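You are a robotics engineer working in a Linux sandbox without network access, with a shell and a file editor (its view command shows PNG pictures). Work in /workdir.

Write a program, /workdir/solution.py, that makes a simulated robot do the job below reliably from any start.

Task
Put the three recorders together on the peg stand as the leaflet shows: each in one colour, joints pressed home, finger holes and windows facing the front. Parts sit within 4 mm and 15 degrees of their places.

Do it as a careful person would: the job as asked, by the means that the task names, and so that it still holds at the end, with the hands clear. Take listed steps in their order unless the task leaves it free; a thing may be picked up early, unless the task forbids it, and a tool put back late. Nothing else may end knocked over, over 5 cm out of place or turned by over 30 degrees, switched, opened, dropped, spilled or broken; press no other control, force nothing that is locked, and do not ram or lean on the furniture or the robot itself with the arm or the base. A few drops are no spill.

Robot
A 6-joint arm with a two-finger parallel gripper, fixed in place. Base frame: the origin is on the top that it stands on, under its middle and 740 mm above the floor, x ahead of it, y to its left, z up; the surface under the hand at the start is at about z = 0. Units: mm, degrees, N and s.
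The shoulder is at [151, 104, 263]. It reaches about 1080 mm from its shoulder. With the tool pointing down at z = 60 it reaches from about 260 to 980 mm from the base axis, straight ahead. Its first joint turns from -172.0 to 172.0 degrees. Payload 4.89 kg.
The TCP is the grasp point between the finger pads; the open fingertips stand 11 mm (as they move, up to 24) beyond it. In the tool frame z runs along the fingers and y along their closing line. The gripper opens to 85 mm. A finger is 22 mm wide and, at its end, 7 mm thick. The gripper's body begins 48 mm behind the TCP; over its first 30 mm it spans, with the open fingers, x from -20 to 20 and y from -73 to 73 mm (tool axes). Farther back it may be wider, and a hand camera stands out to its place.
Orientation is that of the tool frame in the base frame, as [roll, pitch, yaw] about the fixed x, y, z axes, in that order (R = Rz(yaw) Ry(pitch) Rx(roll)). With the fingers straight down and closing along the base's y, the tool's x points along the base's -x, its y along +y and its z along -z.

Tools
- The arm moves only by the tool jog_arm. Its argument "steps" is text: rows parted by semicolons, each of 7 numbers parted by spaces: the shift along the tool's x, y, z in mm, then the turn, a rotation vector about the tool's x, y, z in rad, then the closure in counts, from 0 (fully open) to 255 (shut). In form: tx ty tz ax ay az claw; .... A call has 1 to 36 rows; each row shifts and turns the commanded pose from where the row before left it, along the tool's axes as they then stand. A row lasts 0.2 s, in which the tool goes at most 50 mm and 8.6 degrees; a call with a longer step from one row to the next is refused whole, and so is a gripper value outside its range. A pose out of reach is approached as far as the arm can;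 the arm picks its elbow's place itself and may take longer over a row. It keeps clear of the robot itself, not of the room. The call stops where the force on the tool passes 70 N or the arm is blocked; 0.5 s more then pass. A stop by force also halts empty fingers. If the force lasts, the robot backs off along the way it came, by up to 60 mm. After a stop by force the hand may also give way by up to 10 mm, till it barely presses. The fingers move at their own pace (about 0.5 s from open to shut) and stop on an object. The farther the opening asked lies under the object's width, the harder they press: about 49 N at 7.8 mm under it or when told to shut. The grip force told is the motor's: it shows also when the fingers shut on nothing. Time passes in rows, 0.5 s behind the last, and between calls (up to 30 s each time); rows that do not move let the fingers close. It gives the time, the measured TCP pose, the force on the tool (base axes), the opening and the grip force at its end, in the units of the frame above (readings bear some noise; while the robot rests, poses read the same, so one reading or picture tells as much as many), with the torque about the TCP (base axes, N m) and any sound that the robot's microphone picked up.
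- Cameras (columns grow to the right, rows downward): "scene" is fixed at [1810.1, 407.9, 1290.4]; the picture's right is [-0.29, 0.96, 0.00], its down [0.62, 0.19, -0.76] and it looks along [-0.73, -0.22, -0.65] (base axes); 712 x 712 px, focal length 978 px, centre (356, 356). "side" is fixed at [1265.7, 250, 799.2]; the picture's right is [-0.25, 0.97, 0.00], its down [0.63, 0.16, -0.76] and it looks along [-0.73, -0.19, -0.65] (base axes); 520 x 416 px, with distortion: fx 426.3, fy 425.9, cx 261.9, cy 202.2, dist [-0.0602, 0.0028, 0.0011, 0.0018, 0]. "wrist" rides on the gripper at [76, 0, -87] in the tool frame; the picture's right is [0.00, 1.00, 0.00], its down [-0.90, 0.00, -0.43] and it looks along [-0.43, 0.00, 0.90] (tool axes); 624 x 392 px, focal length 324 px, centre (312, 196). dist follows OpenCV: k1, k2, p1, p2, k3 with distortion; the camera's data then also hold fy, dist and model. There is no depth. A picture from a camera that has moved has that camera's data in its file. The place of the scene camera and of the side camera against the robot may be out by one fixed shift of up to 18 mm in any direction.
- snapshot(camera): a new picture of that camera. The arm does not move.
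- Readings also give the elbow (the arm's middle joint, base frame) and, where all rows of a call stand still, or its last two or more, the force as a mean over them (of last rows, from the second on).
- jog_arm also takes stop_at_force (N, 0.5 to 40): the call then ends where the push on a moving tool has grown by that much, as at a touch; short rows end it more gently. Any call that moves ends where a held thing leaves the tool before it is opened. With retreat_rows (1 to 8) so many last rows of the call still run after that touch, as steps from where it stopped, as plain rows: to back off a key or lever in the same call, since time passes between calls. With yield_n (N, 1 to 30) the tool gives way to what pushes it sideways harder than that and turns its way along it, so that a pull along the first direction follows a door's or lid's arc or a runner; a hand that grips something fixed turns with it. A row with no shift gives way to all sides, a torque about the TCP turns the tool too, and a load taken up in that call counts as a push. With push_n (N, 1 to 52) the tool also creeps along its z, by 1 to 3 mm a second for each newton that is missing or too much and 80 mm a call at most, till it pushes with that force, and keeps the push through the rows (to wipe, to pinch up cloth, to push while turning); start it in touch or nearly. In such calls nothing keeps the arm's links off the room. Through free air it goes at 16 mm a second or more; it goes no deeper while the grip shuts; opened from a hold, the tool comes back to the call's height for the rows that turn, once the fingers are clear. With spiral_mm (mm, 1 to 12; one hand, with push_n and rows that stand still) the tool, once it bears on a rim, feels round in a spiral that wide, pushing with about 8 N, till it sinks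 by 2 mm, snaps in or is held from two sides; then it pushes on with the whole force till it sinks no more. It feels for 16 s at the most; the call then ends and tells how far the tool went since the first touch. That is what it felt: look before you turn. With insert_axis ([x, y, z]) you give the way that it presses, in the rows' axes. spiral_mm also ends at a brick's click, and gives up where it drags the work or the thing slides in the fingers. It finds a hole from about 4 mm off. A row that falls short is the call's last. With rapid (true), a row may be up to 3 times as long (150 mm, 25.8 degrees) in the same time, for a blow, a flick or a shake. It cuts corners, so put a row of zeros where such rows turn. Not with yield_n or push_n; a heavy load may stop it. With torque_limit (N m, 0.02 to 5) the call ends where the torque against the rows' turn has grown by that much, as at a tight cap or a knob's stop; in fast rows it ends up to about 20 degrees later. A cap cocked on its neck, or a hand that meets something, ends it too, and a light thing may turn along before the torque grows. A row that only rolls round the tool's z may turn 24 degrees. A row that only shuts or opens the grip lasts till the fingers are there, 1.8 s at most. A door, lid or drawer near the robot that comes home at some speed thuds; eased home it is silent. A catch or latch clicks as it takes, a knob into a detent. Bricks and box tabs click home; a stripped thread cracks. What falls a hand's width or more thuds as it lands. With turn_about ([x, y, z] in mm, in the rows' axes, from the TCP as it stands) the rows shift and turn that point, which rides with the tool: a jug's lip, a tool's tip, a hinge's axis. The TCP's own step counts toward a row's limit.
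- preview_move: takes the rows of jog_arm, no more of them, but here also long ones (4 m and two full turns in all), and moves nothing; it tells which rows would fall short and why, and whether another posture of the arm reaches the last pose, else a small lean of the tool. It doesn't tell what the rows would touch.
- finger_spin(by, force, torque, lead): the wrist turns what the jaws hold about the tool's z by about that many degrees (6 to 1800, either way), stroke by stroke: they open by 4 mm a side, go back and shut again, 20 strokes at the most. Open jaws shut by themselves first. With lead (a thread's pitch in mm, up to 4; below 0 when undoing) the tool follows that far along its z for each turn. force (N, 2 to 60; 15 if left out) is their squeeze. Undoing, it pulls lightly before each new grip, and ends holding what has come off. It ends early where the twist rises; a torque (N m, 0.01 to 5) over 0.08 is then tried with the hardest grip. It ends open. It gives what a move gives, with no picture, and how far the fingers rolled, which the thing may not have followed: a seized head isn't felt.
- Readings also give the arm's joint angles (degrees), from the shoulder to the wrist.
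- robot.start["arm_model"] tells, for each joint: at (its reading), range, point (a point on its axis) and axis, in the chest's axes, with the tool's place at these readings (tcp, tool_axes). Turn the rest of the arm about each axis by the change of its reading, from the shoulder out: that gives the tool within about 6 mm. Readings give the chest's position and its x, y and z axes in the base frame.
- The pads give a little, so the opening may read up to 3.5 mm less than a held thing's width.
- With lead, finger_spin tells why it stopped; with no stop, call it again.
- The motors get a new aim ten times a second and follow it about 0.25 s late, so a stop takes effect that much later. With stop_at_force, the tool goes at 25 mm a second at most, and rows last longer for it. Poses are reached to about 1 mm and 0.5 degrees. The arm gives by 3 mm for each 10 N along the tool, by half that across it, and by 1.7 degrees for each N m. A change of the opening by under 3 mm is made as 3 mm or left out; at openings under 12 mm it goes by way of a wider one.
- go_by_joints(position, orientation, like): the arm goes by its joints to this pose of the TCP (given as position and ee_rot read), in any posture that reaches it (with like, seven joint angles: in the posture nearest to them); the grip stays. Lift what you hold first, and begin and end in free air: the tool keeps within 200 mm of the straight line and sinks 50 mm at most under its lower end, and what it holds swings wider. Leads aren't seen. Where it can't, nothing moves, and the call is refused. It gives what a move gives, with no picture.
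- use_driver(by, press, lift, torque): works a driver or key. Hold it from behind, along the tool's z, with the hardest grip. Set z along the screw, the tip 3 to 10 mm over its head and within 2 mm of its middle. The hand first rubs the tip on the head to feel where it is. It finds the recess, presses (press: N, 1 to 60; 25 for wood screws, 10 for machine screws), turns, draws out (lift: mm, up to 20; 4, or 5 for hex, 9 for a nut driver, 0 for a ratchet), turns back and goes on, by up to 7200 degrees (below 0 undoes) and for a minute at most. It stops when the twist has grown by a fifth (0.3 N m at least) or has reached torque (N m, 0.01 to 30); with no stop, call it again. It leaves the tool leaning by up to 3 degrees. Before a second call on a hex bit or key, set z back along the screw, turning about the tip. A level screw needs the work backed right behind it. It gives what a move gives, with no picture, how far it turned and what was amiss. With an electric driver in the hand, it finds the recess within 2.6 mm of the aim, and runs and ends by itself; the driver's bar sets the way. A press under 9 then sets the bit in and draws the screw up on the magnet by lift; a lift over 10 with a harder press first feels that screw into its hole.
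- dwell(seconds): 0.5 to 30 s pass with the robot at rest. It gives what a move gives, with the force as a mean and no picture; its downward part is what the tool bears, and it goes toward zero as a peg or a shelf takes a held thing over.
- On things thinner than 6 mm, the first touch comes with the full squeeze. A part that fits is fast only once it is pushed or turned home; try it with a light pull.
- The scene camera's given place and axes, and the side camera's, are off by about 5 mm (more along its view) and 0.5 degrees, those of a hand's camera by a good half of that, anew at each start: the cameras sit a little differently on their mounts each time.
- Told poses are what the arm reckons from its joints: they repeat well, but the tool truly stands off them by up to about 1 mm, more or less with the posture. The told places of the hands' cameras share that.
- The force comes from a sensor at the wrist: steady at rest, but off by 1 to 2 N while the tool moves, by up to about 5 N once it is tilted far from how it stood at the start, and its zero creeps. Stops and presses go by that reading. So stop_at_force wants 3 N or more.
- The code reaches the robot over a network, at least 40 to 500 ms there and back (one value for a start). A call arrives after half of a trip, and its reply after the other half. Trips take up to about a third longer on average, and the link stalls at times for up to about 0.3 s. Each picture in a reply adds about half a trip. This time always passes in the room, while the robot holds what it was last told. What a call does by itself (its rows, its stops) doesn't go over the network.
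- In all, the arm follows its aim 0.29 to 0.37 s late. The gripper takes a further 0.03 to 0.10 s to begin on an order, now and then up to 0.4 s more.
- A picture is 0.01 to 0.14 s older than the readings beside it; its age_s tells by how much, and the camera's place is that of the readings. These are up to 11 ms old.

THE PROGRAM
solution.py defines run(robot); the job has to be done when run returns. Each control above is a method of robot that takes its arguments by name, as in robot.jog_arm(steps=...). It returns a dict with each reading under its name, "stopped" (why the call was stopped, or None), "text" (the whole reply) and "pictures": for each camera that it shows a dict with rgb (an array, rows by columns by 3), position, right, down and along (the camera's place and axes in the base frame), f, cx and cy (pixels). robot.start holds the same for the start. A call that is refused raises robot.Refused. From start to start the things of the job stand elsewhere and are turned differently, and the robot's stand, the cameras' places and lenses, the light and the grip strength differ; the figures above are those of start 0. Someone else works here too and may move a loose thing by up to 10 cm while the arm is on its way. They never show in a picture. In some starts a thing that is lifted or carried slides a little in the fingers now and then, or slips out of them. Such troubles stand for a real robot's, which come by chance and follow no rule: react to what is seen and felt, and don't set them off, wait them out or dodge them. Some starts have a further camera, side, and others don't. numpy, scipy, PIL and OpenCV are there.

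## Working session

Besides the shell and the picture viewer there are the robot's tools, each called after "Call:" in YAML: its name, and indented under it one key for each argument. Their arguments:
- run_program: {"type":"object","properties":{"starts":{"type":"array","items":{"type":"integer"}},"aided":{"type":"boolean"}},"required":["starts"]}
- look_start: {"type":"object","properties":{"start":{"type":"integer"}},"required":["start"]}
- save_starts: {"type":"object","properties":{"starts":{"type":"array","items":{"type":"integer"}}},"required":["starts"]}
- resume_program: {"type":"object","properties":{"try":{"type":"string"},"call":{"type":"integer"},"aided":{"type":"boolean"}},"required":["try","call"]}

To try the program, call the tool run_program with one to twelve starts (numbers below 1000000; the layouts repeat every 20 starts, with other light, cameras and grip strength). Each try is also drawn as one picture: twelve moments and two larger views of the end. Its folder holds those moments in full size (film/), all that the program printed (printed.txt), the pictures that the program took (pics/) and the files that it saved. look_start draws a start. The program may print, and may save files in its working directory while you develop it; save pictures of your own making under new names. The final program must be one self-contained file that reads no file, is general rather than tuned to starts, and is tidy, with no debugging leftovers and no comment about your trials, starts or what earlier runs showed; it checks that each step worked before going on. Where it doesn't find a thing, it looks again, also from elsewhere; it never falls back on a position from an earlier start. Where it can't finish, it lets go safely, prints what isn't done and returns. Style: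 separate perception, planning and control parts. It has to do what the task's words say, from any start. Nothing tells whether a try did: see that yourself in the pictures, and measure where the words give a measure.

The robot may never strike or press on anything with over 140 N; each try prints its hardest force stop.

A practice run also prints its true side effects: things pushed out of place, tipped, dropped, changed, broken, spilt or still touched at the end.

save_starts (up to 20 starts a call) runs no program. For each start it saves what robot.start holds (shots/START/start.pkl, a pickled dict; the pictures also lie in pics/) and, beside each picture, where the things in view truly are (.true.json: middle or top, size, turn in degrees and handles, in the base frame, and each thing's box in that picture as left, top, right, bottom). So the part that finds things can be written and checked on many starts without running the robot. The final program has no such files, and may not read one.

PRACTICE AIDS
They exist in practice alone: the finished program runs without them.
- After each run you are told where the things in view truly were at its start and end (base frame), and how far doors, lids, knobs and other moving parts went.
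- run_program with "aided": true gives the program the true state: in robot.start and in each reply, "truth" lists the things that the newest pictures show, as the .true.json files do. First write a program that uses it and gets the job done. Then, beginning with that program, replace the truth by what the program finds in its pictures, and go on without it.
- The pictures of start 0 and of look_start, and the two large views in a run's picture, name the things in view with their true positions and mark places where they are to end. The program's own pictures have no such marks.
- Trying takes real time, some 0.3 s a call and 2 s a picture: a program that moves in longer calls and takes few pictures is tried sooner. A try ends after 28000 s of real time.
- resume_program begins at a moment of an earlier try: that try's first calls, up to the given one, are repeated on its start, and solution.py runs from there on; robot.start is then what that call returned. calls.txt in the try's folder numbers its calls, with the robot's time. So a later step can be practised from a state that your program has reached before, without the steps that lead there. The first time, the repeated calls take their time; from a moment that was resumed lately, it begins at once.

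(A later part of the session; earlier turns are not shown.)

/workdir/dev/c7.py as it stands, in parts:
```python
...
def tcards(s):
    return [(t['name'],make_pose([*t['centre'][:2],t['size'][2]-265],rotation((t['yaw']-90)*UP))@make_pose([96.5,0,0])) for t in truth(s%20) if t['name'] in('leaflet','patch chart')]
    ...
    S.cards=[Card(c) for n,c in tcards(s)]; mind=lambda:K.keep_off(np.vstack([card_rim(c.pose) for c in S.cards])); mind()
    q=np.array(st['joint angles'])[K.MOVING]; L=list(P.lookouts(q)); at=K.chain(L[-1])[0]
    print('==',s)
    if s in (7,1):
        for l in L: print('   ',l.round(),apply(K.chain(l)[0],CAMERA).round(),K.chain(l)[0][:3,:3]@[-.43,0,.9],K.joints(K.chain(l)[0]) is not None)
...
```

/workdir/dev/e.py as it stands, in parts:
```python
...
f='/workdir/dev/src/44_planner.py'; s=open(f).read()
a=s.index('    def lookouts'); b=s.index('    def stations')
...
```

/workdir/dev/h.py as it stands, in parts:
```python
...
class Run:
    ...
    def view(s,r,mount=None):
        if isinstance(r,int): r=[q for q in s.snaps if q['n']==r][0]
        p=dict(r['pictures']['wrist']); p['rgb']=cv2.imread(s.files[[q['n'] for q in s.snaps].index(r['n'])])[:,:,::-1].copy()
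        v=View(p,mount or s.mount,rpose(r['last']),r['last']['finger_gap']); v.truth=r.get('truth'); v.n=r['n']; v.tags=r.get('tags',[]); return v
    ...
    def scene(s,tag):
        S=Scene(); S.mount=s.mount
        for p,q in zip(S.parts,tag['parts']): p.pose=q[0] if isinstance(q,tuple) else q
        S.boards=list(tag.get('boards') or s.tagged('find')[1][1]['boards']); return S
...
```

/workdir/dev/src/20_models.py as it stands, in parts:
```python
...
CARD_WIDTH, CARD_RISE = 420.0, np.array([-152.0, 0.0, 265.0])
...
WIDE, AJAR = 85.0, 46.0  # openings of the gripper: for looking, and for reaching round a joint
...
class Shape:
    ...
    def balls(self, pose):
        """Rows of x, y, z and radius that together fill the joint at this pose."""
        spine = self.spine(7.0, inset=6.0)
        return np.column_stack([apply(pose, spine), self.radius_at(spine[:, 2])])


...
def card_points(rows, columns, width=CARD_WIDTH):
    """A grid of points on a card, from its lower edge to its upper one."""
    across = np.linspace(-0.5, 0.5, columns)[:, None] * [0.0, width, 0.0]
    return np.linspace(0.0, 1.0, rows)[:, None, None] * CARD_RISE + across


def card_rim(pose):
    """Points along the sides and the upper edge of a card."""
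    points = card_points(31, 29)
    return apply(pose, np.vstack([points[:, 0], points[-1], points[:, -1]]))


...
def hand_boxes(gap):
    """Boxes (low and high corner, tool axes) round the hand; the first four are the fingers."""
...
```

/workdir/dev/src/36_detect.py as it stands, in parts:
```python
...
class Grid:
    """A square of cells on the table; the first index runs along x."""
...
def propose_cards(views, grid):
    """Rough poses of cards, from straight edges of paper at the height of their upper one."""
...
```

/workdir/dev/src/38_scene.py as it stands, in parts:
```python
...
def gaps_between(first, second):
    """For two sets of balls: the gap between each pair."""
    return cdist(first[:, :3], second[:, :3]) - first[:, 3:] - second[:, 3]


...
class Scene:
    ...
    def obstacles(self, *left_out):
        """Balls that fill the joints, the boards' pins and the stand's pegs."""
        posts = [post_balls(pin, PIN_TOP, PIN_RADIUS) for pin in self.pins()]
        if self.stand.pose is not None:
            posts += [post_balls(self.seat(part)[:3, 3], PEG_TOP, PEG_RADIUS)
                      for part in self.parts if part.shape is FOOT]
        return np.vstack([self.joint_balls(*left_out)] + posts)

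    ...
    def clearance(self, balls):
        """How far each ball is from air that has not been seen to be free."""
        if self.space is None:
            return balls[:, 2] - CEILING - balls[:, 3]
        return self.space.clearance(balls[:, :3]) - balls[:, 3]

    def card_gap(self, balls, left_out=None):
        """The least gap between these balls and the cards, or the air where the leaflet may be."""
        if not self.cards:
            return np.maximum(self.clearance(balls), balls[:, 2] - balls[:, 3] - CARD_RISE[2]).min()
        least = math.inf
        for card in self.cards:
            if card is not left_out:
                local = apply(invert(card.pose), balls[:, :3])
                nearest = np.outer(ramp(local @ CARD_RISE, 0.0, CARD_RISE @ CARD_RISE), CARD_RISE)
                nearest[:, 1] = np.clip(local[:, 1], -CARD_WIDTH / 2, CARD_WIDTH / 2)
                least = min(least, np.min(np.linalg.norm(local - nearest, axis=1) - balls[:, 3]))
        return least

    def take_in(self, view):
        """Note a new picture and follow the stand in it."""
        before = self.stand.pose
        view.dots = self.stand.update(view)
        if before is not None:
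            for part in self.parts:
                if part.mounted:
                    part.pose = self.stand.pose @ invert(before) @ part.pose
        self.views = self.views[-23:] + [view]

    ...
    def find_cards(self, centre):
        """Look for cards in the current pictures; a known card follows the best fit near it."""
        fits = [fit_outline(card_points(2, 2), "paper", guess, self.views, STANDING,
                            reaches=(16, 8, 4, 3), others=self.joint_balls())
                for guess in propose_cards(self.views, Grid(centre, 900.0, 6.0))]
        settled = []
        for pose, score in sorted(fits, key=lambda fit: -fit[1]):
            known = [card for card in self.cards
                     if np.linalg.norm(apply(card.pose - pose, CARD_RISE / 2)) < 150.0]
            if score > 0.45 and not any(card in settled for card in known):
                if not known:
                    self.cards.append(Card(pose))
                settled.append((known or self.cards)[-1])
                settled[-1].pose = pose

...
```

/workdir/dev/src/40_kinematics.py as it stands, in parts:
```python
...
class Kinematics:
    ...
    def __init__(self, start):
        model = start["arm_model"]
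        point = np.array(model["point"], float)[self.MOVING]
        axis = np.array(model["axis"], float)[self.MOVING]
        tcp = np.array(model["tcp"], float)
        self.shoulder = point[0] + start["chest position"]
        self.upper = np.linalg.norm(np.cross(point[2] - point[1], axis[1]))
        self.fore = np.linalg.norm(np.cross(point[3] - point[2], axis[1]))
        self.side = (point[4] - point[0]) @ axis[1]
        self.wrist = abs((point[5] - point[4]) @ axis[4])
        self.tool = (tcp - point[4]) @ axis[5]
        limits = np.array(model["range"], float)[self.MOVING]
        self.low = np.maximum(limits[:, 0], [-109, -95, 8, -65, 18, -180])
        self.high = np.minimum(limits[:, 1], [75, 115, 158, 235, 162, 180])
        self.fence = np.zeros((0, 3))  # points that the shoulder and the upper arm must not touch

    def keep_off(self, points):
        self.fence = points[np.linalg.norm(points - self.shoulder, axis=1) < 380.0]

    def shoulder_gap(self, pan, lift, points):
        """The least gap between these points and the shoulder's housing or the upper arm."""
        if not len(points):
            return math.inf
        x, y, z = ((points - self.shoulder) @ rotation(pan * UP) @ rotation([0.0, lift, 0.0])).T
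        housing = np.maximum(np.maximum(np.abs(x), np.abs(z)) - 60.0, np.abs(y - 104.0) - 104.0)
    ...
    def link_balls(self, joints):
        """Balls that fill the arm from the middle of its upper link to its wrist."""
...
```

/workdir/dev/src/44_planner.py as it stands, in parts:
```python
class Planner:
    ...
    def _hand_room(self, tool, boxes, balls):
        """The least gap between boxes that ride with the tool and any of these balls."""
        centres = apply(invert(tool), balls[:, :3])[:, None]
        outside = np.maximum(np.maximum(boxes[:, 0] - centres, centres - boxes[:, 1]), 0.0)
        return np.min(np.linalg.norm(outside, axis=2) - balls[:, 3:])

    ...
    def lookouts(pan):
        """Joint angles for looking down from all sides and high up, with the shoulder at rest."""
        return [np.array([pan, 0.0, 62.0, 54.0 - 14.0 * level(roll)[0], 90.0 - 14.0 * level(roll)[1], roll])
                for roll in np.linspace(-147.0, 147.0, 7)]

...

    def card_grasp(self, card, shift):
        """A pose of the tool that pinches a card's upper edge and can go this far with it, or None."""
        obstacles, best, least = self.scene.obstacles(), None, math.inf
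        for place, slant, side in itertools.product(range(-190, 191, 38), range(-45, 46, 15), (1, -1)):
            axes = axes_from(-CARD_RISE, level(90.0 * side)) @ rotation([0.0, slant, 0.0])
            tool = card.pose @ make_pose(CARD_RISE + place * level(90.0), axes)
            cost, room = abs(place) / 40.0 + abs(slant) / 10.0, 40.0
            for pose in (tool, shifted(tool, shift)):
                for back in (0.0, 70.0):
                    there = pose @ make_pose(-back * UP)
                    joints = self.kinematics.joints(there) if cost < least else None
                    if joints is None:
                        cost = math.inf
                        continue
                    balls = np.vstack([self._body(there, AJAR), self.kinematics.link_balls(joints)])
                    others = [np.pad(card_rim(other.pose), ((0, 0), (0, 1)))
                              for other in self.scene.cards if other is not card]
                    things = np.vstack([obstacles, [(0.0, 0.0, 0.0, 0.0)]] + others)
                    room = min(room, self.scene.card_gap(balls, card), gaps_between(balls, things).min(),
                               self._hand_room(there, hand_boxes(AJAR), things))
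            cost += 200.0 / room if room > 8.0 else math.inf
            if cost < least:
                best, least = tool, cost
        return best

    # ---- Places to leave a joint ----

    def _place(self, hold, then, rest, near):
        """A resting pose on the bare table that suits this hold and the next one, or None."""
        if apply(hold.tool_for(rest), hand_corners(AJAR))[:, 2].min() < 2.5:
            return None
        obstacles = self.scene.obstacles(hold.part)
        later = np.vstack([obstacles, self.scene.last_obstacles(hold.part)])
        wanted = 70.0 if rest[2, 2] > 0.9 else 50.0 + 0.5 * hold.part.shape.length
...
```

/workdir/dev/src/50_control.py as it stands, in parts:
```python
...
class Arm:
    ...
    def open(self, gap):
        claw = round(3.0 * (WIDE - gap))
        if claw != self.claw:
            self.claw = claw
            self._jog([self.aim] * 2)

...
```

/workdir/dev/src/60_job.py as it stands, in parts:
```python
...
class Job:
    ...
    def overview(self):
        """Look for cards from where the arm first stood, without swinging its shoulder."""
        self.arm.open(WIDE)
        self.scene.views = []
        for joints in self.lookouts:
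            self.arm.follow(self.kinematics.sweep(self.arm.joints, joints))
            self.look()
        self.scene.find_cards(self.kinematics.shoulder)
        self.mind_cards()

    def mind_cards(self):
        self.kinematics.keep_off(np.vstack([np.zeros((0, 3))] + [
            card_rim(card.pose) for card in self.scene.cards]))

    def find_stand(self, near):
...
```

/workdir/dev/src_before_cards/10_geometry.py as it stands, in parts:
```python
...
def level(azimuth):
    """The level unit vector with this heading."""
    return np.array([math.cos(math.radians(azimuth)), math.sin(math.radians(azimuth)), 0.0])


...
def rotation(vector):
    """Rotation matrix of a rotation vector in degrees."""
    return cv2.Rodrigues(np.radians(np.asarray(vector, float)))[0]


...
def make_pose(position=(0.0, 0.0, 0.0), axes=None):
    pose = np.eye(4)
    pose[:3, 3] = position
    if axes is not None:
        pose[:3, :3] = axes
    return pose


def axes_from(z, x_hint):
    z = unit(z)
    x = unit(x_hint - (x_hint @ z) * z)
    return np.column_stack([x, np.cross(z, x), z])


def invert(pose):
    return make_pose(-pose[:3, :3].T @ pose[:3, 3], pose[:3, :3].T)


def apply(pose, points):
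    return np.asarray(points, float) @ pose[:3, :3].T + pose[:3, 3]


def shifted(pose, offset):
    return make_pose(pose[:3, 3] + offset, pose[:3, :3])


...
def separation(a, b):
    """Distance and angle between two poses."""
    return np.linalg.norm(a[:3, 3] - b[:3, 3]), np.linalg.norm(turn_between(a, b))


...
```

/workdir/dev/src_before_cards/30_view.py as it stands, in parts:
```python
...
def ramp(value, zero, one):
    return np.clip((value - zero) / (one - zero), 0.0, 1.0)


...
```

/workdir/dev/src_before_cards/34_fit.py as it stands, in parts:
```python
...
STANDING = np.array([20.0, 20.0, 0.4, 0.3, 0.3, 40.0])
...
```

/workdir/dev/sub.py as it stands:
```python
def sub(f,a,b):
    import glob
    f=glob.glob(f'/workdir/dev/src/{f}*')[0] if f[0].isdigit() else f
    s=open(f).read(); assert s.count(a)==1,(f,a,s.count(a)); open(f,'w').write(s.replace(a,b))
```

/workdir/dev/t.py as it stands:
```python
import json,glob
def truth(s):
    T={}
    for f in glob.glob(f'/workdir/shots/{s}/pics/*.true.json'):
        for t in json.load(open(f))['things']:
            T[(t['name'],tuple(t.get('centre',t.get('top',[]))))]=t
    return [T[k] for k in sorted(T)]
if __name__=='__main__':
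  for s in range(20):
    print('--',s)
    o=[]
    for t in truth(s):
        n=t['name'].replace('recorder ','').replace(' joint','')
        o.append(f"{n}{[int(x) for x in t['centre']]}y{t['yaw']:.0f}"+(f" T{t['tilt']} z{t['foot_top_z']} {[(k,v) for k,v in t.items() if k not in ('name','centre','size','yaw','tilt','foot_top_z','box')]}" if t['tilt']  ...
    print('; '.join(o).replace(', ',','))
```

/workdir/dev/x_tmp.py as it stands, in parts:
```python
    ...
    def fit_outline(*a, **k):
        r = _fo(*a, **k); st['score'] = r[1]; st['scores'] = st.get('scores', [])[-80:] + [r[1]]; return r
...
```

Call:
run_program:
  starts: [0,1,4,7,9,10,11,12,13,19,33,59]

```text
start 0: the program ran to its end; ended at 22 s after 14 calls; force stops 0; side effects: none; picture: runs/021_start0/film.png
truly, at the start (base frame, mm): recorder peg stand middle [459.0, 165.0, 49.0], turned 33.0 degrees; recorder foot joint middle [607.0, 361.0, 43.0], turned -16.0 degrees; recorder foot joint middle [406.0, -116.0, 43.0], turned 91.0 degrees; recorder foot joint middle [465.0, -80.0, 43.0], turned -4.0 degrees; recorder middle joint middle [384.0, -216.0, 96.0], turned 61.0 degrees; recorder head joint middle [504.0, -143.0, 76.0], turned 81.0 degrees; recorder middle joint middle [754.0, 419.0, 96.0], turned 94.0 degrees; recorder head joint middle [663.0, 313.0, 76.0], turned 74.0 degrees; recorder middle joint middle [444.0, -179.0, 96.0], turned -24.0 degrees; recorder head joint middle [652.0, 414.0, 76.0], turned 9.0 degrees; drying board middle [425.0, -148.0, 21.0], turned 31.0 degrees
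truly, at the end (base frame, mm): recorder peg stand middle [459.0, 165.0, 49.0], turned 33.0 degrees; recorder foot joint middle [607.0, 361.0, 43.0], turned -16.0 degrees; recorder foot joint middle [406.0, -116.0, 43.0], turned 91.0 degrees; recorder foot joint middle [465.0, -80.0, 43.0], turned -4.0 degrees; recorder middle joint middle [384.0, -216.0, 96.0], turned 61.0 degrees; recorder head joint middle [504.0, -143.0, 76.0], turned 81.0 degrees; recorder middle joint middle [754.0, 419.0, 96.0], turned 94.0 degrees; recorder head joint middle [663.0, 313.0, 76.0], turned 74.0 degrees; recorder middle joint middle [444.0, -179.0, 96.0], turned -24.0 degrees; recorder head joint middle [652.0, 414.0, 76.0], turned 9.0 degrees

start 1: the program ran to its end; ended at 26 s after 14 calls; force stops 0; side effects: none; picture: runs/021_start1/film.png
truly, at the start (base frame, mm): recorder peg stand middle [412.0, -408.0, 49.0], turned 47.0 degrees; recorder foot joint middle [477.0, -186.0, 43.0], turned 41.0 degrees; recorder foot joint middle [344.0, -737.0, 43.0], turned 148.0 degrees; recorder foot joint middle [347.0, -667.0, 43.0], turned 53.0 degrees; recorder middle joint middle [416.0, -809.0, 96.0], turned 118.0 degrees; recorder head joint middle [421.0, -669.0, 76.0], turned 138.0 degrees; recorder middle joint middle [510.0, -31.0, 96.0], turned 151.0 degrees; recorder head joint middle [549.0, -147.0, 26.0], turned -109.0 degrees; recorder middle joint middle [418.0, -739.0, 96.0], turned 33.0 degrees; recorder head joint middle [458.0, -119.0, 76.0], turned 66.0 degrees; drying board middle [493.0, -109.0, 21.0], turned 106.0 degrees; leaflet middle [145.0, -375.0, 133.0], turned 89.0 degrees; pin cap middle [380.0, 40.0, 7.0], turned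 90.0 degrees; pin cap middle [415.0, 40.0, 7.0], turned 90.0 degrees; pin cap middle [345.0, 40.0, 7.0], turned 90.0 degrees; pin cap middle [450.0, 40.0, 7.0], turned 90.0 degrees
truly, at the end (base frame, mm): recorder peg stand middle [412.0, -408.0, 49.0], turned 47.0 degrees; recorder foot joint middle [477.0, -186.0, 43.0], turned 41.0 degrees; recorder foot joint middle [344.0, -737.0, 43.0], turned 148.0 degrees; recorder foot joint middle [347.0, -667.0, 43.0], turned 53.0 degrees; recorder middle joint middle [416.0, -809.0, 96.0], turned 118.0 degrees; recorder head joint middle [421.0, -669.0, 76.0], turned 138.0 degrees; recorder middle joint middle [510.0, -31.0, 96.0], turned 151.0 degrees; recorder head joint middle [549.0, -147.0, 26.0], turned -109.0 degrees; recorder middle joint middle [418.0, -739.0, 96.0], turned 33.0 degrees; recorder head joint middle [458.0, -119.0, 76.0], turned 66.0 degrees

start 4: the program ran to its end; ended at 23 s after 14 calls; force stops 0; side effects: none; picture: runs/021_start4/film.png
truly, at the start (base frame, mm): recorder peg stand middle [537.0, -413.0, 49.0], turned 8.0 degrees; recorder foot joint middle [393.0, -283.0, 43.0], turned 32.0 degrees; recorder foot joint middle [392.0, -696.0, 43.0], turned 149.0 degrees; recorder foot joint middle [393.0, -626.0, 43.0], turned 54.0 degrees; recorder middle joint middle [464.0, -768.0, 96.0], turned 119.0 degrees; recorder head joint middle [467.0, -628.0, 76.0], turned 139.0 degrees; recorder middle joint middle [449.0, -135.0, 96.0], turned 142.0 degrees; recorder head joint middle [465.0, -257.0, 26.0], turned 15.0 degrees; recorder middle joint middle [466.0, -698.0, 96.0], turned 34.0 degrees; recorder head joint middle [385.0, -213.0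, 76.0], turned 57.0 degrees; drying board middle [421.0, -209.0, 21.0], turned 97.0 degrees; pin cap middle [515.0, 40.0, 7.0], turned 90.0 degrees; pin cap middle [550.0, 40.0, 7.0], turned 90.0 degrees; pin cap middle [480.0, 40.0, 7.0], turned 90.0 degrees; pin cap middle [585.0, 40.0, 7.0], turned 90.0 degrees; pin cap middle [445.0, 40.0, 7.0], turned 90.0 degrees
truly, at the end (base frame, mm): recorder peg stand middle [537.0, -413.0, 49.0], turned 8.0 degrees; recorder foot joint middle [393.0, -283.0, 43.0], turned 32.0 degrees; recorder foot joint middle [392.0, -696.0, 43.0], turned 149.0 degrees; recorder foot joint middle [393.0, -626.0, 43.0], turned 54.0 degrees; recorder middle joint middle [464.0, -768.0, 96.0], turned 119.0 degrees; recorder head joint middle [467.0, -628.0, 76.0], turned 139.0 degrees; recorder middle joint middle [449.0, -135.0, 96.0], turned 142.0 degrees; recorder head joint middle [465.0, -257.0, 26.0], turned 15.0 degrees; recorder middle joint middle [466.0, -698.0, 96.0], turned 34.0 degrees; recorder head joint middle [385.0, -213.0, 76.0], turned 57.0 degrees

start 7: the program ran to its end; ended at 24 s after 14 calls; force stops 0; side effects: none; picture: runs/021_start7/film.png
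truly, at the start (base frame, mm): recorder peg stand middle [617.0, 78.0, 49.0], turned -39.0 degrees; recorder foot joint middle [793.0, 228.0, 43.0], turned -47.0 degrees; recorder foot joint middle [375.0, -142.0, 43.0], turned 116.0 degrees; recorder foot joint middle [414.0, -84.0, 43.0], turned 21.0 degrees; recorder middle joint middle [396.0, -242.0, 96.0], turned 86.0 degrees; recorder head joint middle [475.0, -126.0, 76.0], turned 106.0 degrees; recorder middle joint middle [949.0, 202.0, 96.0], turned 63.0 degrees; recorder head joint middle [795.0, 160.0, 25.0], turned -45.0 degrees; recorder middle joint middle [436.0, -184.0, 96.0], turned 1.0 degrees; recorder head joint middle [859.0, 250.0, 76.0], turned -22.0 degrees; leaflet middle [470.0, 319.0, 133.0], turned 48.0 degrees; patch chart middle [194.0, 386.0, 170.0], turned -135.0 degrees
truly, at the end (base frame, mm): recorder peg stand middle [617.0, 78.0, 49.0], turned -39.0 degrees; recorder foot joint middle [793.0, 228.0, 43.0], turned -47.0 degrees; recorder foot joint middle [375.0, -142.0, 43.0], turned 116.0 degrees; recorder foot joint middle [414.0, -84.0, 43.0], turned 21.0 degrees; recorder middle joint middle [396.0, -242.0, 96.0], turned 86.0 degrees; recorder head joint middle [475.0, -126.0, 76.0], turned 106.0 degrees; recorder middle joint middle [949.0, 202.0, 96.0], turned 63.0 degrees; recorder head joint middle [795.0, 160.0, 25.0], turned -45.0 degrees; recorder middle joint middle [436.0, -184.0, 96.0], turned 1.0 degrees; recorder head joint middle [859.0, 250.0, 76.0], turned -22.0 degrees

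start 9: the program ran to its end; ended at 26 s after 14 calls; force stops 0; side effects: none; picture: runs/021_start9/film.png
truly, at the start (base frame, mm): recorder peg stand middle [435.0, 115.0, 49.0], turned 50.0 degrees; recorder foot joint middle [682.0, 199.0, 43.0], turned 4.0 degrees; recorder foot joint middle [455.0, -118.0, 43.0], turned 77.0 degrees; recorder foot joint middle [522.0, -98.0, 43.0], turned -18.0 degrees; recorder middle joint middle [409.0, -209.0, 96.0], turned 47.0 degrees; recorder head joint middle [564.0, -169.0, 25.0], turned 161.0 degrees; recorder middle joint middle [802.0, 304.0, 96.0], turned 114.0 degrees; recorder head joint middle [838.0, 115.0, 16.0], turned 145.0 degrees; recorder middle joint middle [476.0, -189.0, 96.0], turned -38.0 degrees; recorder head joint middle [708.0, 265.0, 76.0], turned 29.0 degrees; leaflet middle [300.0, 291.0, 133.0], turned 36.0 degrees; pin cap middle [742.0, 445.0, 7.0], turned 45.0 degrees; pin cap middle [767.0, 421.0, 7.0], turned 45.0 degrees; pin cap middle [792.0, 396.0, 7.0], turned 45.0 degrees; drying board middle [742.0, 252.0, 21.0], turned 69.0 degrees; pin cap middle [817.0, 371.0, 7.0], turned 45.0 degrees
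truly, at the end (base frame, mm): recorder peg stand middle [435.0, 115.0, 49.0], turned 50.0 degrees; recorder foot joint middle [682.0, 199.0, 43.0], turned 4.0 degrees; recorder foot joint middle [455.0, -118.0, 43.0], turned 77.0 degrees; recorder foot joint middle [522.0, -98.0, 43.0], turned -18.0 degrees; recorder middle joint middle [409.0, -209.0, 96.0], turned 47.0 degrees; recorder head joint middle [564.0, -169.0, 25.0], turned 161.0 degrees; recorder middle joint middle [802.0, 304.0, 96.0], turned 114.0 degrees; recorder head joint middle [838.0, 115.0, 16.0], turned 145.0 degrees; recorder middle joint middle [476.0, -189.0, 96.0], turned -38.0 degrees; recorder head joint middle [708.0, 265.0, 76.0], turned 29.0 degrees

start 10: the program ran to its end; ended at 22 s after 14 calls; force stops 0; side effects: none; picture: runs/021_start10/film.png
truly, at the start (base frame, mm): recorder peg stand middle [423.0, -397.0, 49.0], turned 113.0 degrees; recorder foot joint middle [431.0, -161.0, 43.0], turned 28.0 degrees; recorder foot joint middle [431.0, -742.0, 43.0], turned 151.0 degrees; recorder foot joint middle [431.0, -672.0, 43.0], turned 56.0 degrees; recorder middle joint middle [506.0, -811.0, 96.0], turned 121.0 degrees; recorder head joint middle [505.0, -671.0, 76.0], turned 141.0 degrees; recorder middle joint middle [497.0, -17.0, 96.0], turned 138.0 degrees; recorder head joint middle [589.0, -156.0, 16.0], turned 178.0 degrees; recorder middle joint middle [505.0, -741.0, 96.0], turned 36.0 degrees; recorder head joint middle [296.0, -118.0, 16.0], turned -168.0 degrees; patch chart middle [-36.0, -490.0, 170.0], turned -90.0 degrees; leaflet middle [185.0, -392.0, 133.0], turned 93.0 degrees
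truly, at the end (base frame, mm): recorder peg stand middle [423.0, -397.0, 49.0], turned 113.0 degrees; recorder foot joint middle [431.0, -161.0, 43.0], turned 28.0 degrees; recorder foot joint middle [431.0, -742.0, 43.0], turned 151.0 degrees; recorder foot joint middle [431.0, -672.0, 43.0], turned 56.0 degrees; recorder middle joint middle [506.0, -811.0, 96.0], turned 121.0 degrees; recorder head joint middle [505.0, -671.0, 76.0], turned 141.0 degrees; recorder middle joint middle [497.0, -17.0, 96.0], turned 138.0 degrees; recorder head joint middle [589.0, -156.0, 16.0], turned 178.0 degrees; recorder middle joint middle [505.0, -741.0, 96.0], turned 36.0 degrees; recorder head joint middle [296.0, -118.0, 16.0], turned -168.0 degrees

start 11: the program ran to its end; ended at 25 s after 14 calls; force stops 0; side effects: none; picture: runs/021_start11/film.png
truly, at the start (base frame, mm): recorder peg stand middle [563.0, -51.0, 49.0], turned 176.0 degrees; recorder foot joint middle [439.0, 172.0, 43.0], turned 58.0 degrees; recorder foot joint middle [785.0, -218.0, 43.0], turned 162.0 degrees; recorder foot joint middle [770.0, -149.0, 43.0], turned 67.0 degrees; recorder middle joint middle [872.0, -270.0, 96.0], turned 132.0 degrees; recorder head joint middle [842.0, -133.0, 76.0], turned 152.0 degrees; recorder middle joint middle [424.0, 330.0, 96.0], turned 168.0 degrees; recorder head joint middle [500.0, 230.0, 26.0], turned -99.0 degrees; recorder middle joint middle [857.0, -202.0, 96.0], turned 47.0 degrees; recorder head joint middle [401.0, 231.0, 76.0], turned 83.0 degrees; leaflet middle [326.0, -193.0, 133.0], turned 130.0 degrees; drying board middle [432.0, 251.0, 21.0], turned 123.0 degrees
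truly, at the end (base frame, mm): recorder peg stand middle [563.0, -51.0, 49.0], turned 176.0 degrees; recorder foot joint middle [439.0, 172.0, 43.0], turned 58.0 degrees; recorder foot joint middle [785.0, -218.0, 43.0], turned 162.0 degrees; recorder foot joint middle [770.0, -149.0, 43.0], turned 67.0 degrees; recorder middle joint middle [872.0, -270.0, 96.0], turned 132.0 degrees; recorder head joint middle [842.0, -133.0, 76.0], turned 152.0 degrees; recorder middle joint middle [424.0, 330.0, 96.0], turned 168.0 degrees; recorder head joint middle [500.0, 230.0, 26.0], turned -99.0 degrees; recorder middle joint middle [857.0, -202.0, 96.0], turned 47.0 degrees; recorder head joint middle [401.0, 231.0, 76.0], turned 83.0 degrees

start 12: the program ran to its end; ended at 24 s after 14 calls; force stops 0; side effects: none; picture: runs/021_start12/film.png
truly, at the start (base frame, mm): recorder peg stand middle [629.0, 94.0, 49.0], turned 3.0 degrees; recorder foot joint middle [727.0, 279.0, 43.0], turned -19.0 degrees; recorder foot joint middle [371.0, -135.0, 43.0], turned 127.0 degrees; recorder foot joint middle [399.0, -70.0, 43.0], turned 32.0 degrees; recorder middle joint middle [411.0, -228.0, 96.0], turned 97.0 degrees; recorder head joint middle [551.0, -155.0, 16.0], turned 139.0 degrees; recorder middle joint middle [878.0, 328.0, 96.0], turned 91.0 degrees; recorder head joint middle [780.0, 227.0, 76.0], turned 71.0 degrees; recorder middle joint middle [438.0, -164.0, 96.0], turned 12.0 degrees; recorder head joint middle [776.0, 329.0, 76.0], turned 6.0 degrees; leaflet middle [512.0, 365.0, 133.0], turned 40.0 degrees; patch chart middle [194.0, 386.0, 170.0], turned -135.0 degrees
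truly, at the end (base frame, mm): recorder peg stand middle [629.0, 94.0, 49.0], turned 3.0 degrees; recorder foot joint middle [727.0, 279.0, 43.0], turned -19.0 degrees; recorder foot joint middle [371.0, -135.0, 43.0], turned 127.0 degrees; recorder foot joint middle [399.0, -70.0, 43.0], turned 32.0 degrees; recorder middle joint middle [411.0, -228.0, 96.0], turned 97.0 degrees; recorder head joint middle [551.0, -155.0, 16.0], turned 139.0 degrees; recorder middle joint middle [878.0, 328.0, 96.0], turned 91.0 degrees; recorder head joint middle [780.0, 227.0, 76.0], turned 71.0 degrees; recorder middle joint middle [438.0, -164.0, 96.0], turned 12.0 degrees; recorder head joint middle [776.0, 329.0, 76.0], turned 6.0 degrees

start 13: the program ran to its end; ended at 26 s after 14 calls; force stops 0; side effects: none; picture: runs/021_start13/film.png
truly, at the start (base frame, mm): recorder peg stand middle [673.0, 72.0, 49.0], turned 146.0 degrees; recorder foot joint middle [768.0, 195.0, 43.0], turned -25.0 degrees; recorder foot joint middle [371.0, -44.0, 43.0], turned 93.0 degrees; recorder foot joint middle [429.0, -5.0, 43.0], turned -2.0 degrees; recorder middle joint middle [353.0, -144.0, 96.0], turned 63.0 degrees; recorder head joint middle [470.0, -67.0, 76.0], turned 83.0 degrees; recorder middle joint middle [923.0, 228.0, 96.0], turned 85.0 degrees; recorder head joint middle [816.0, 138.0, 76.0], turned 65.0 degrees; recorder middle joint middle [411.0, -106.0, 96.0], turned -22.0 degrees; recorder head joint middle [822.0, 240.0, 76.0], turned 0.0 degrees; leaflet middle [358.0, 211.0, 133.0], turned 44.0 degrees; patch chart middle [194.0, 386.0, 170.0], turned -135.0 degrees
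truly, at the end (base frame, mm): recorder peg stand middle [673.0, 72.0, 49.0], turned 146.0 degrees; recorder foot joint middle [768.0, 195.0, 43.0], turned -25.0 degrees; recorder foot joint middle [371.0, -44.0, 43.0], turned 93.0 degrees; recorder foot joint middle [429.0, -5.0, 43.0], turned -2.0 degrees; recorder middle joint middle [353.0, -144.0, 96.0], turned 63.0 degrees; recorder head joint middle [470.0, -67.0, 76.0], turned 83.0 degrees; recorder middle joint middle [923.0, 228.0, 96.0], turned 85.0 degrees; recorder head joint middle [816.0, 138.0, 76.0], turned 65.0 degrees; recorder middle joint middle [411.0, -106.0, 96.0], turned -22.0 degrees; recorder head joint middle [822.0, 240.0, 76.0], turned 0.0 degrees

start 19: the program ran to its end; ended at 27 s after 14 calls; force stops 0; side effects: none; picture: runs/021_start19/film.png
truly, at the start (base frame, mm): recorder peg stand middle [612.0, 26.0, 49.0], turned 134.0 degrees; recorder foot joint middle [720.0, 219.0, 43.0], turned -20.0 degrees; recorder foot joint middle [562.0, -192.0, 43.0], turned 110.0 degrees; recorder foot joint middle [607.0, -138.0, 43.0], turned 15.0 degrees; recorder middle joint middle [574.0, -293.0, 96.0], turned 80.0 degrees; recorder head joint middle [664.0, -186.0, 76.0], turned 100.0 degrees; recorder middle joint middle [871.0, 266.0, 96.0], turned 90.0 degrees; recorder head joint middle [781.0, 141.0, 25.0], turned -102.0 degrees; recorder middle joint middle [619.0, -239.0, 96.0], turned -5.0 degrees; recorder head joint middle [770.0, 268.0, 76.0], turned 5.0 degrees; leaflet middle [422.0, 230.0, 133.0], turned 45.0 degrees; patch chart middle [231.0, 361.0, 170.0], turned -135.0 degrees; drying board middle [796.0, 242.0, 21.0], turned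 45.0 degrees
truly, at the end (base frame, mm): recorder peg stand middle [612.0, 26.0, 49.0], turned 134.0 degrees; recorder foot joint middle [720.0, 219.0, 43.0], turned -20.0 degrees; recorder foot joint middle [562.0, -192.0, 43.0], turned 110.0 degrees; recorder foot joint middle [607.0, -138.0, 43.0], turned 15.0 degrees; recorder middle joint middle [574.0, -293.0, 96.0], turned 80.0 degrees; recorder head joint middle [664.0, -186.0, 76.0], turned 100.0 degrees; recorder middle joint middle [871.0, 266.0, 96.0], turned 90.0 degrees; recorder head joint middle [781.0, 141.0, 25.0], turned -102.0 degrees; recorder middle joint middle [619.0, -239.0, 96.0], turned -5.0 degrees; recorder head joint middle [770.0, 268.0, 76.0], turned 5.0 degrees

start 33: the program ran to its end; ended at 26 s after 14 calls; force stops 0; side effects: none; picture: runs/021_start33/film.png
truly, at the start (base frame, mm): recorder peg stand middle [673.0, 71.0, 49.0], turned 146.0 degrees; recorder foot joint middle [768.0, 195.0, 43.0], turned -25.0 degrees; recorder foot joint middle [371.0, -44.0, 43.0], turned 93.0 degrees; recorder foot joint middle [429.0, -5.0, 43.0], turned -2.0 degrees; recorder middle joint middle [353.0, -144.0, 96.0], turned 63.0 degrees; recorder head joint middle [470.0, -67.0, 76.0], turned 83.0 degrees; recorder middle joint middle [923.0, 228.0, 96.0], turned 85.0 degrees; recorder head joint middle [816.0, 138.0, 76.0], turned 65.0 degrees; recorder middle joint middle [411.0, -106.0, 96.0], turned -22.0 degrees; recorder head joint middle [822.0, 240.0, 76.0], turned 0.0 degrees; leaflet middle [358.0, 211.0, 133.0], turned 44.0 degrees; patch chart middle [194.0, 386.0, 170.0], turned -135.0 degrees
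truly, at the end (base frame, mm): recorder peg stand middle [673.0, 71.0, 49.0], turned 146.0 degrees; recorder foot joint middle [768.0, 195.0, 43.0], turned -25.0 degrees; recorder foot joint middle [371.0, -44.0, 43.0], turned 93.0 degrees; recorder foot joint middle [429.0, -5.0, 43.0], turned -2.0 degrees; recorder middle joint middle [353.0, -144.0, 96.0], turned 63.0 degrees; recorder head joint middle [470.0, -67.0, 76.0], turned 83.0 degrees; recorder middle joint middle [923.0, 228.0, 96.0], turned 85.0 degrees; recorder head joint middle [816.0, 138.0, 76.0], turned 65.0 degrees; recorder middle joint middle [411.0, -106.0, 96.0], turned -22.0 degrees; recorder head joint middle [822.0, 240.0, 76.0], turned 0.0 degrees

start 59: the program ran to its end; ended at 28 s after 14 calls; force stops 0; side effects: none; picture: runs/021_start59/film.png
truly, at the start (base frame, mm): recorder peg stand middle [612.0, 26.0, 49.0], turned 134.0 degrees; recorder foot joint middle [720.0, 218.0, 43.0], turned -20.0 degrees; recorder foot joint middle [562.0, -192.0, 43.0], turned 110.0 degrees; recorder foot joint middle [607.0, -138.0, 43.0], turned 15.0 degrees; recorder middle joint middle [574.0, -293.0, 96.0], turned 80.0 degrees; recorder head joint middle [664.0, -186.0, 76.0], turned 100.0 degrees; recorder middle joint middle [871.0, 266.0, 96.0], turned 90.0 degrees; recorder head joint middle [781.0, 141.0, 25.0], turned -102.0 degrees; recorder middle joint middle [619.0, -239.0, 96.0], turned -5.0 degrees; recorder head joint middle [770.0, 268.0, 76.0], turned 5.0 degrees; leaflet middle [422.0, 229.0, 133.0], turned 45.0 degrees; patch chart middle [231.0, 361.0, 170.0], turned -135.0 degrees; patch bay middle [81.0, 428.0, 50.0], turned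 -135.0 degrees
truly, at the end (base frame, mm): recorder peg stand middle [612.0, 26.0, 49.0], turned 134.0 degrees; recorder foot joint middle [720.0, 218.0, 43.0], turned -20.0 degrees; recorder foot joint middle [562.0, -192.0, 43.0], turned 110.0 degrees; recorder foot joint middle [607.0, -138.0, 43.0], turned 15.0 degrees; recorder middle joint middle [574.0, -293.0, 96.0], turned 80.0 degrees; recorder head joint middle [664.0, -186.0, 76.0], turned 100.0 degrees; recorder middle joint middle [871.0, 266.0, 96.0], turned 90.0 degrees; recorder head joint middle [781.0, 141.0, 25.0], turned -102.0 degrees; recorder middle joint middle [619.0, -239.0, 96.0], turned -5.0 degrees; recorder head joint middle [770.0, 268.0, 76.0], turned 5.0 degrees
```

```bash
cd /workdir/dev; export OMP_NUM_THREADS=1 OPENBLAS_NUM_THREADS=1
cat > c8.py <<'E'
from c7 import *
for d in sys.argv[1:]:
    n=d.split('/')[-1]
    R=Run(n); V=[R.view(r) for r in R.snaps[:7]]; C=tcards(int(n.split('start')[1])); t0=time.time()
    fits=[fit_outline(card_points(2,2),'paper',g,V,STANDING,reaches=(16,8,4,3)) for g in propose_cards(V,Grid(R.K.shoulder,900.,6.))]
    o=[];kept=[]
    for p,s in sorted(fits,key=lambda f:-f[1]):
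        if s<0.3 or any(separation(p,k)[0]<10 for k in kept): continue
        dup=any(np.linalg.norm(apply(k-p,CARD_RISE/2))<150 for k in kept); kept.append(p)
        m=[f'{a[:5]} {separation(c,p)[0]:.0f}' for a,c in C if separation(c,p)[0]<30]
        o.append(f"{s:.2f} {m or p[:3,3].round()}{'d' if dup else ''}")
    print(n,f'{time.time()-t0:.1f}s',len(fits),[a[:5] for a,_ in C],' | '.join(o), 'STAND' in open(R.dir+'/log.txt').read())
E
python3 c8.py ../runs/021_*
```

```text
021_start0 2.1s 13 [] 0.89 [450. 303.   0.] | 0.31 [209. 487.   0.] True
021_start1 2.8s 37 ['leafl'] 0.92 ['leafl 1'] | 0.41 [ -59. -365.    0.] | 0.32 [ -63. -442.    0.]d True
021_start10 3.0s 36 ['leafl', 'patch'] 0.85 ['leafl 1'] | 0.76 ['patch 2'] True
021_start11 2.6s 34 ['leafl'] 0.92 ['leafl 2'] | 0.33 [ 256. -424.    0.] True
021_start12 2.2s 22 ['leafl', 'patch'] 0.78 ['leafl 2'] | 0.74 ['patch 3'] True
021_start13 2.2s 21 ['leafl', 'patch'] 0.85 ['patch 2'] | 0.82 ['leafl 2'] True
021_start19 2.4s 22 ['leafl', 'patch'] 0.88 ['patch 1'] | 0.85 ['leafl 1'] | 0.32 [298. 288.   0.]d True
021_start33 2.7s 31 ['leafl', 'patch'] 0.85 ['leafl 2'] | 0.65 ['patch 4'] | 0.36 [258. 314.   0.]d True
021_start4 2.5s 33 [] 0.67 [ 297. -496.    0.] True
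021_start59 2.6s 31 ['leafl', 'patch'] 0.87 ['leafl 1'] | 0.85 ['patch 3'] | 0.33 [ 45. 443.  -0.]d True
021_start7 2.3s 20 ['leafl', 'patch'] 0.83 ['leafl 1'] | 0.71 ['patch 2'] True
021_start9 2.9s 29 ['leafl'] 0.78 ['leafl 2'] | 0.78 [-18. 453.  77.] | 0.30 [-44. 489.   0.]d True
```

```bash
cd /workdir/dev; export OMP_NUM_THREADS=1 OPENBLAS_NUM_THREADS=1; cat > e.py <<'E'
from sub import sub
f='/workdir/dev/src/44_planner.py'; s=open(f).read()
a=s.index('    def card_grasp'); b=s.index('    # ---- Places to leave a joint')
s=s[:a]+'''    def _pinch_room(self, card, tool, shift, others):
        """The least gap that the arm leaves to anything as it reaches for a card and slides it."""
        room = self._hand_room(tool, hand_boxes(AJAR), card_rim(card.pose))
        for moved, back in itertools.product((0.0, 1.0), (0.0, 70.0)):
            pose = shifted(tool, moved * shift - back * tool[:3, 2])
            joints = self.kinematics.joints(pose)
            if joints is None:
                return 0.0
            room = min(room, 0.5 * self._hand_room(pose, hand_boxes(AJAR), others),
                       0.5 * gaps_between(self.kinematics.link_balls(joints), others).min(initial=99.0))
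        return room

    def card_grasp(self, card, shift):
        """A pose of the tool that pinches a card's upper edge and can go this far with it, or None."""
        others = np.vstack([self.scene.obstacles(), self.scene.card_rims(card)])
        best, least = None, math.inf
        for place, slant, side in itertools.product(range(-195, 196, 39), range(-75, 76, 15), (1, -1)):
            axes = axes_from(-CARD_RISE, level(90.0 * side)) @ rotation([0.0, slant, 0.0])
            tool = card.pose @ make_pose(0.98 * CARD_RISE + place * level(90.0), axes)
            cost = abs(place) / 40.0 + abs(slant) / 10.0
            if cost < least:
                room = self._pinch_room(card, tool, shift, others)
                if room > 4.0 and cost + 200.0 / room < least:
                    best, least = tool, cost + 200.0 / room
        return best

'''+s[b:]
open(f,'w').write(s)
sub('44','np.min(np.linalg.norm(outside, axis=2) - balls[:, 3:])','np.min(np.linalg.norm(outside, axis=2) - balls[:, 3:], initial=99.0)')
sub('20','''    """Points along the sides and the upper edge of a card."""
    points = card_points(31, 29)
    return apply(pose, np.vstack([points[:, 0], points[-1], points[:, -1]]))
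''','''    """Small balls along the sides and the upper edge of a card."""
    points = card_points(31, 29)
    rim = apply(pose, np.vstack([points[:, 0], points[-1], points[:, -1]]))
    return np.pad(rim, ((0, 0), (0, 1)), constant_values=1.5)
''')
f='/workdir/dev/src/38_scene.py'; s=open(f).read()
a=s.index('    def card_gap'); b=s.index('    def take_in')
s=s[:a]+'''    def card_rims(self, *left_out):
        return np.vstack([np.zeros((0, 4))] + [card_rim(card.pose) for card in self.cards
                                               if card not in left_out])

    def card_gap(self, balls):
        """The least gap between these balls and the cards, or the air where the leaflet may be."""
        if not self.cards:
            return np.maximum(self.clearance(balls), balls[:, 2] - balls[:, 3] - CARD_RISE[2]).min()
        local = np.array([apply(invert(card.pose), balls[:, :3]) for card in self.cards])
        nearest = ramp(local @ CARD_RISE, 0.0, CARD_RISE @ CARD_RISE)[..., None] * CARD_RISE
        nearest[..., 1] = np.clip(local[..., 1], -CARD_WIDTH / 2, CARD_WIDTH / 2)
        return np.min(np.linalg.norm(local - nearest, axis=2) - balls[:, 3])

'''+s[b:]
open(f,'w').write(s)
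sub('38','if score > 0.45 and not any','if score > 0.5 and not any')
sub('40','''        self.fence = np.zeros((0, 3))  # points that the shoulder and the upper arm must not touch

    def keep_off(self, points):
        self.fence = points[np.linalg.norm(points - self.shoulder, axis=1) < 380.0]

    def shoulder_gap(self, pan, lift, points):
        """The least gap between these points and the shoulder's housing or the upper arm."""
        if not len(points):
            return math.inf
        x, y, z = ((points - self.shoulder) @''','''        self.fence = []  # small balls that the shoulder and the upper arm must not touch

    def keep_off(self, balls):
        self.fence = balls[np.linalg.norm(balls[:, :3] - self.shoulder, axis=1) < 380.0]

    def shoulder_gap(self, pan, lift, balls):
        """The least gap between small balls and the shoulder's housing or the upper arm."""
        if not len(balls):
            return math.inf
        x, y, z = ((balls[:, :3] - self.shoulder) @''')
sub('60','''        self.mind_cards()

    def mind_cards(self):
        self.kinematics.keep_off(np.vstack([np.zeros((0, 3))] + [
            card_rim(card.pose) for card in self.scene.cards]))
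''','''        self.kinematics.keep_off(self.scene.card_rims())
''')
sub('60','            self.mind_cards()\n','            self.kinematics.keep_off(self.scene.card_rims())\n')
sub('/workdir/dev/c7.py','P.lookouts(q)','P.lookouts(q[0])')
sub('/workdir/dev/c7.py','if s in (7,1):','if 0:')
E
python3 e.py; python3 c7.py; cat b_plan.py; ls sc_*
```

```text
== 6
[382. 203.   0.] 72 (array([-149.,   -0.,  260.]), array([  51.,    1.,  118.,   99.,  117., -166.])) 350.0 54 1.2s
[432. 255.   0.] 72 (array([-149.,   -0.,  260.]), array([  51.,   10.,  108.,   99.,  117., -167.])) 410.0 3 0.6s
== 7
[126. 454.  75.] 27 (array([-149.,    0.,  260.]), array([ 24., -18., 123.,  94.,  62., -23.])) 407.0 32 0.6s
[145. 473.  75.] 27 (array([-149.,    0.,  260.]), array([ 26., -14., 121.,  96.,  62., -22.])) 407.0 3 0.6s
== 9
[357. 213.   0.] 42 (array([-149.,   39.,  260.]), array([  53.,    4.,  117.,  111.,  118., -160.])) 332.0 53 1.2s
[391. 238.   0.] 42 (array([-149.,   39.,  260.]), array([  52.,    9.,  111.,  111.,  119., -162.])) 412.0 3 0.5s
== 11
== 12
[126. 454.  75.] 27 (array([-149.,    0.,  260.]), array([ 24., -18., 123.,  94.,  62., -23.])) 407.0 32 0.6s
[145. 473.  75.] 27 (array([-149.,    0.,  260.]), array([ 26., -14., 121.,  96.,  62., -22.])) 407.0 3 0.5s
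== 13
[425. 142.   0.] 84 False [126. 454.  75.] 27 (array([-149.,    0.,  260.]), array([ 24., -18., 123.,  94.,  62., -23.])) 407.0 32 0.6s
[485. 200.   0.] 84 False [145. 473.  75.] 27 (array([-149.,    0.,  260.]), array([ 26., -14., 121.,  96.,  62., -22.])) 407.0 3 0.5s
== 19
[490. 162.   0.] 24 (array([-149.,  195.,  260.]), array([ 40.,  29.,  83.,  98., 120.,   3.])) 410.0 26 0.6s
[163. 429.  75.] 42 (array([-149.,  -78.,  260.]), array([ 23.,  -5., 113.,  96.,  63., -25.])) 407.0 38 0.8s
[507. 179.   0.] 24 (array([-149.,  195.,  260.]), array([ 40.,  42.,  61.,  72., 118.,  11.])) 415.0 50 0.6s
[192. 459.  75.] 42 (array([-149.,    0.,  260.]), array([ 21., -10., 117.,  94.,  63., -27.])) 407.0 53 0.8s
== 10
== 1
exec(open('/workdir/dev/h.py').read())
def cards(T):
    P=[]
    for t in T:
        if t['size'][0]>400 and t['size'][2]>200:
            h=t['size'][2]; p=make_pose([*t['centre'][:2],0],rotation(t['yaw']*UP))
            P.append(apply(p,[(x,-96.5+151.5*u,h*u) for x in np.linspace(-210,210,43) for u in np.linspace(0,1,30)]))
    return np.pad(np.vstack(P),((0,0),(0,1)))
def info(P,tool,obs,C):
    K=P.kinematics; q=K.joints(tool); L=K.link_balls(q); B=P._body(tool,AJAR)
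    sw=np.vstack([hand_boxes(AJAR), hand_boxes(34.0)[:4], hand_boxes(24.0)[:4]])
    return f"room{P._hand_room(tool,sw,obs):.0f} link{gaps_between(L,obs).min():.0f} un{P.scene.clearance(B).min():.0f}/{P.scene.clearance(L).min():.0f} card{gaps_between(B,C).min():.0f}/{gaps_between(L,C).min():.0f}"
def one(s):
    S,P,T=saved_scene(s); C=cards(T); o=[]
    for sh in SHAPES:
        for p in [p for p in S.parts if sh is not FOOT and p.pose is not None and not p.upright and P.gets_harder(p) and not o.append('  EARLY '+sh.name)]+sorted([p for p in S.parts if p.shape is sh and p.pose is not None],key=lambda p:not p.upright):
            for _ in range(2):
              if not p.upright:
                t0=time.time(); h=P.righting_grasp(p)
                if h is None: o.append(f'  R {p} NONE'); break
                t=h.tool_for(p.pose); o.append(f"  R {p.colour} cost{P.risk(t,S.obstacles(p)):.0f} tcp{invert(h.offset)[2,3]:.0f} tilt{angle_between(t[:3,2],-UP):.0f} camz{t[2,0]:.1f} roll{t[2,1]:.1f} "+info(P,t,S.obstacles(p),C))
                k=P.standing_place(h,t[:3,3]); w='stand'
                if k is None: k=P.lying_place(h,t[:3,3]); w='LAY'
                o[-1]+=f" {w} {None if k is None else f'{k[:2,3].round()} '+info(P,h.tool_for(k),S.obstacles(p),C)} {time.time()-t0:.0f}s"
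                if k is None: break
                p.pose=k
            if p.upright and p.shape is sh and not p.mounted:
                h=P.mounting_grasp(p); obs=S.obstacles(p); seat=S.seat(p)
                obs=obs[(np.linalg.norm(obs[:,:2]-p.pose[:2,3],axis=1)>8)&(np.linalg.norm(obs[:,:2]-seat[:2,3],axis=1)>8)]
                if h is None: o.append(f'  {p} NONE')
                else:
                    t,u=h.tool_for(p.pose),h.tool_for(seat); r=P.risk(t,obs),P.risk(u,obs)
                    if max(r)>LIM or t[2,2]>-.9: o.append(f"  {p.colour[0]+sh.name[0]} lean{angle_between(t[:3,2],-UP):.0f} take {r[0]:.0f} {info(P,t,obs,C)}"+(f" | put {r[1]:.0f} {info(P,u,obs,C)}" if r[1]>5 else ''))
                p.pose,p.mounted=seat,True
    return f'== {s}\n'+'\n'.join(o)
LIM=8
if __name__=='__main__':
    import multiprocessing as mp; cv2.setNumThreads(1)
    for l in mp.Pool(2).imap(one,[int(a) for a in sys.argv[1:]]): print(l)
sc_0.pkl
sc_1.pkl
sc_10.pkl
sc_11.pkl
sc_12.pkl
sc_14.pkl
sc_2.pkl
sc_3.pkl
sc_4.pkl
sc_5.pkl
sc_7.pkl
sc_8.pkl
sc_9.pkl
```

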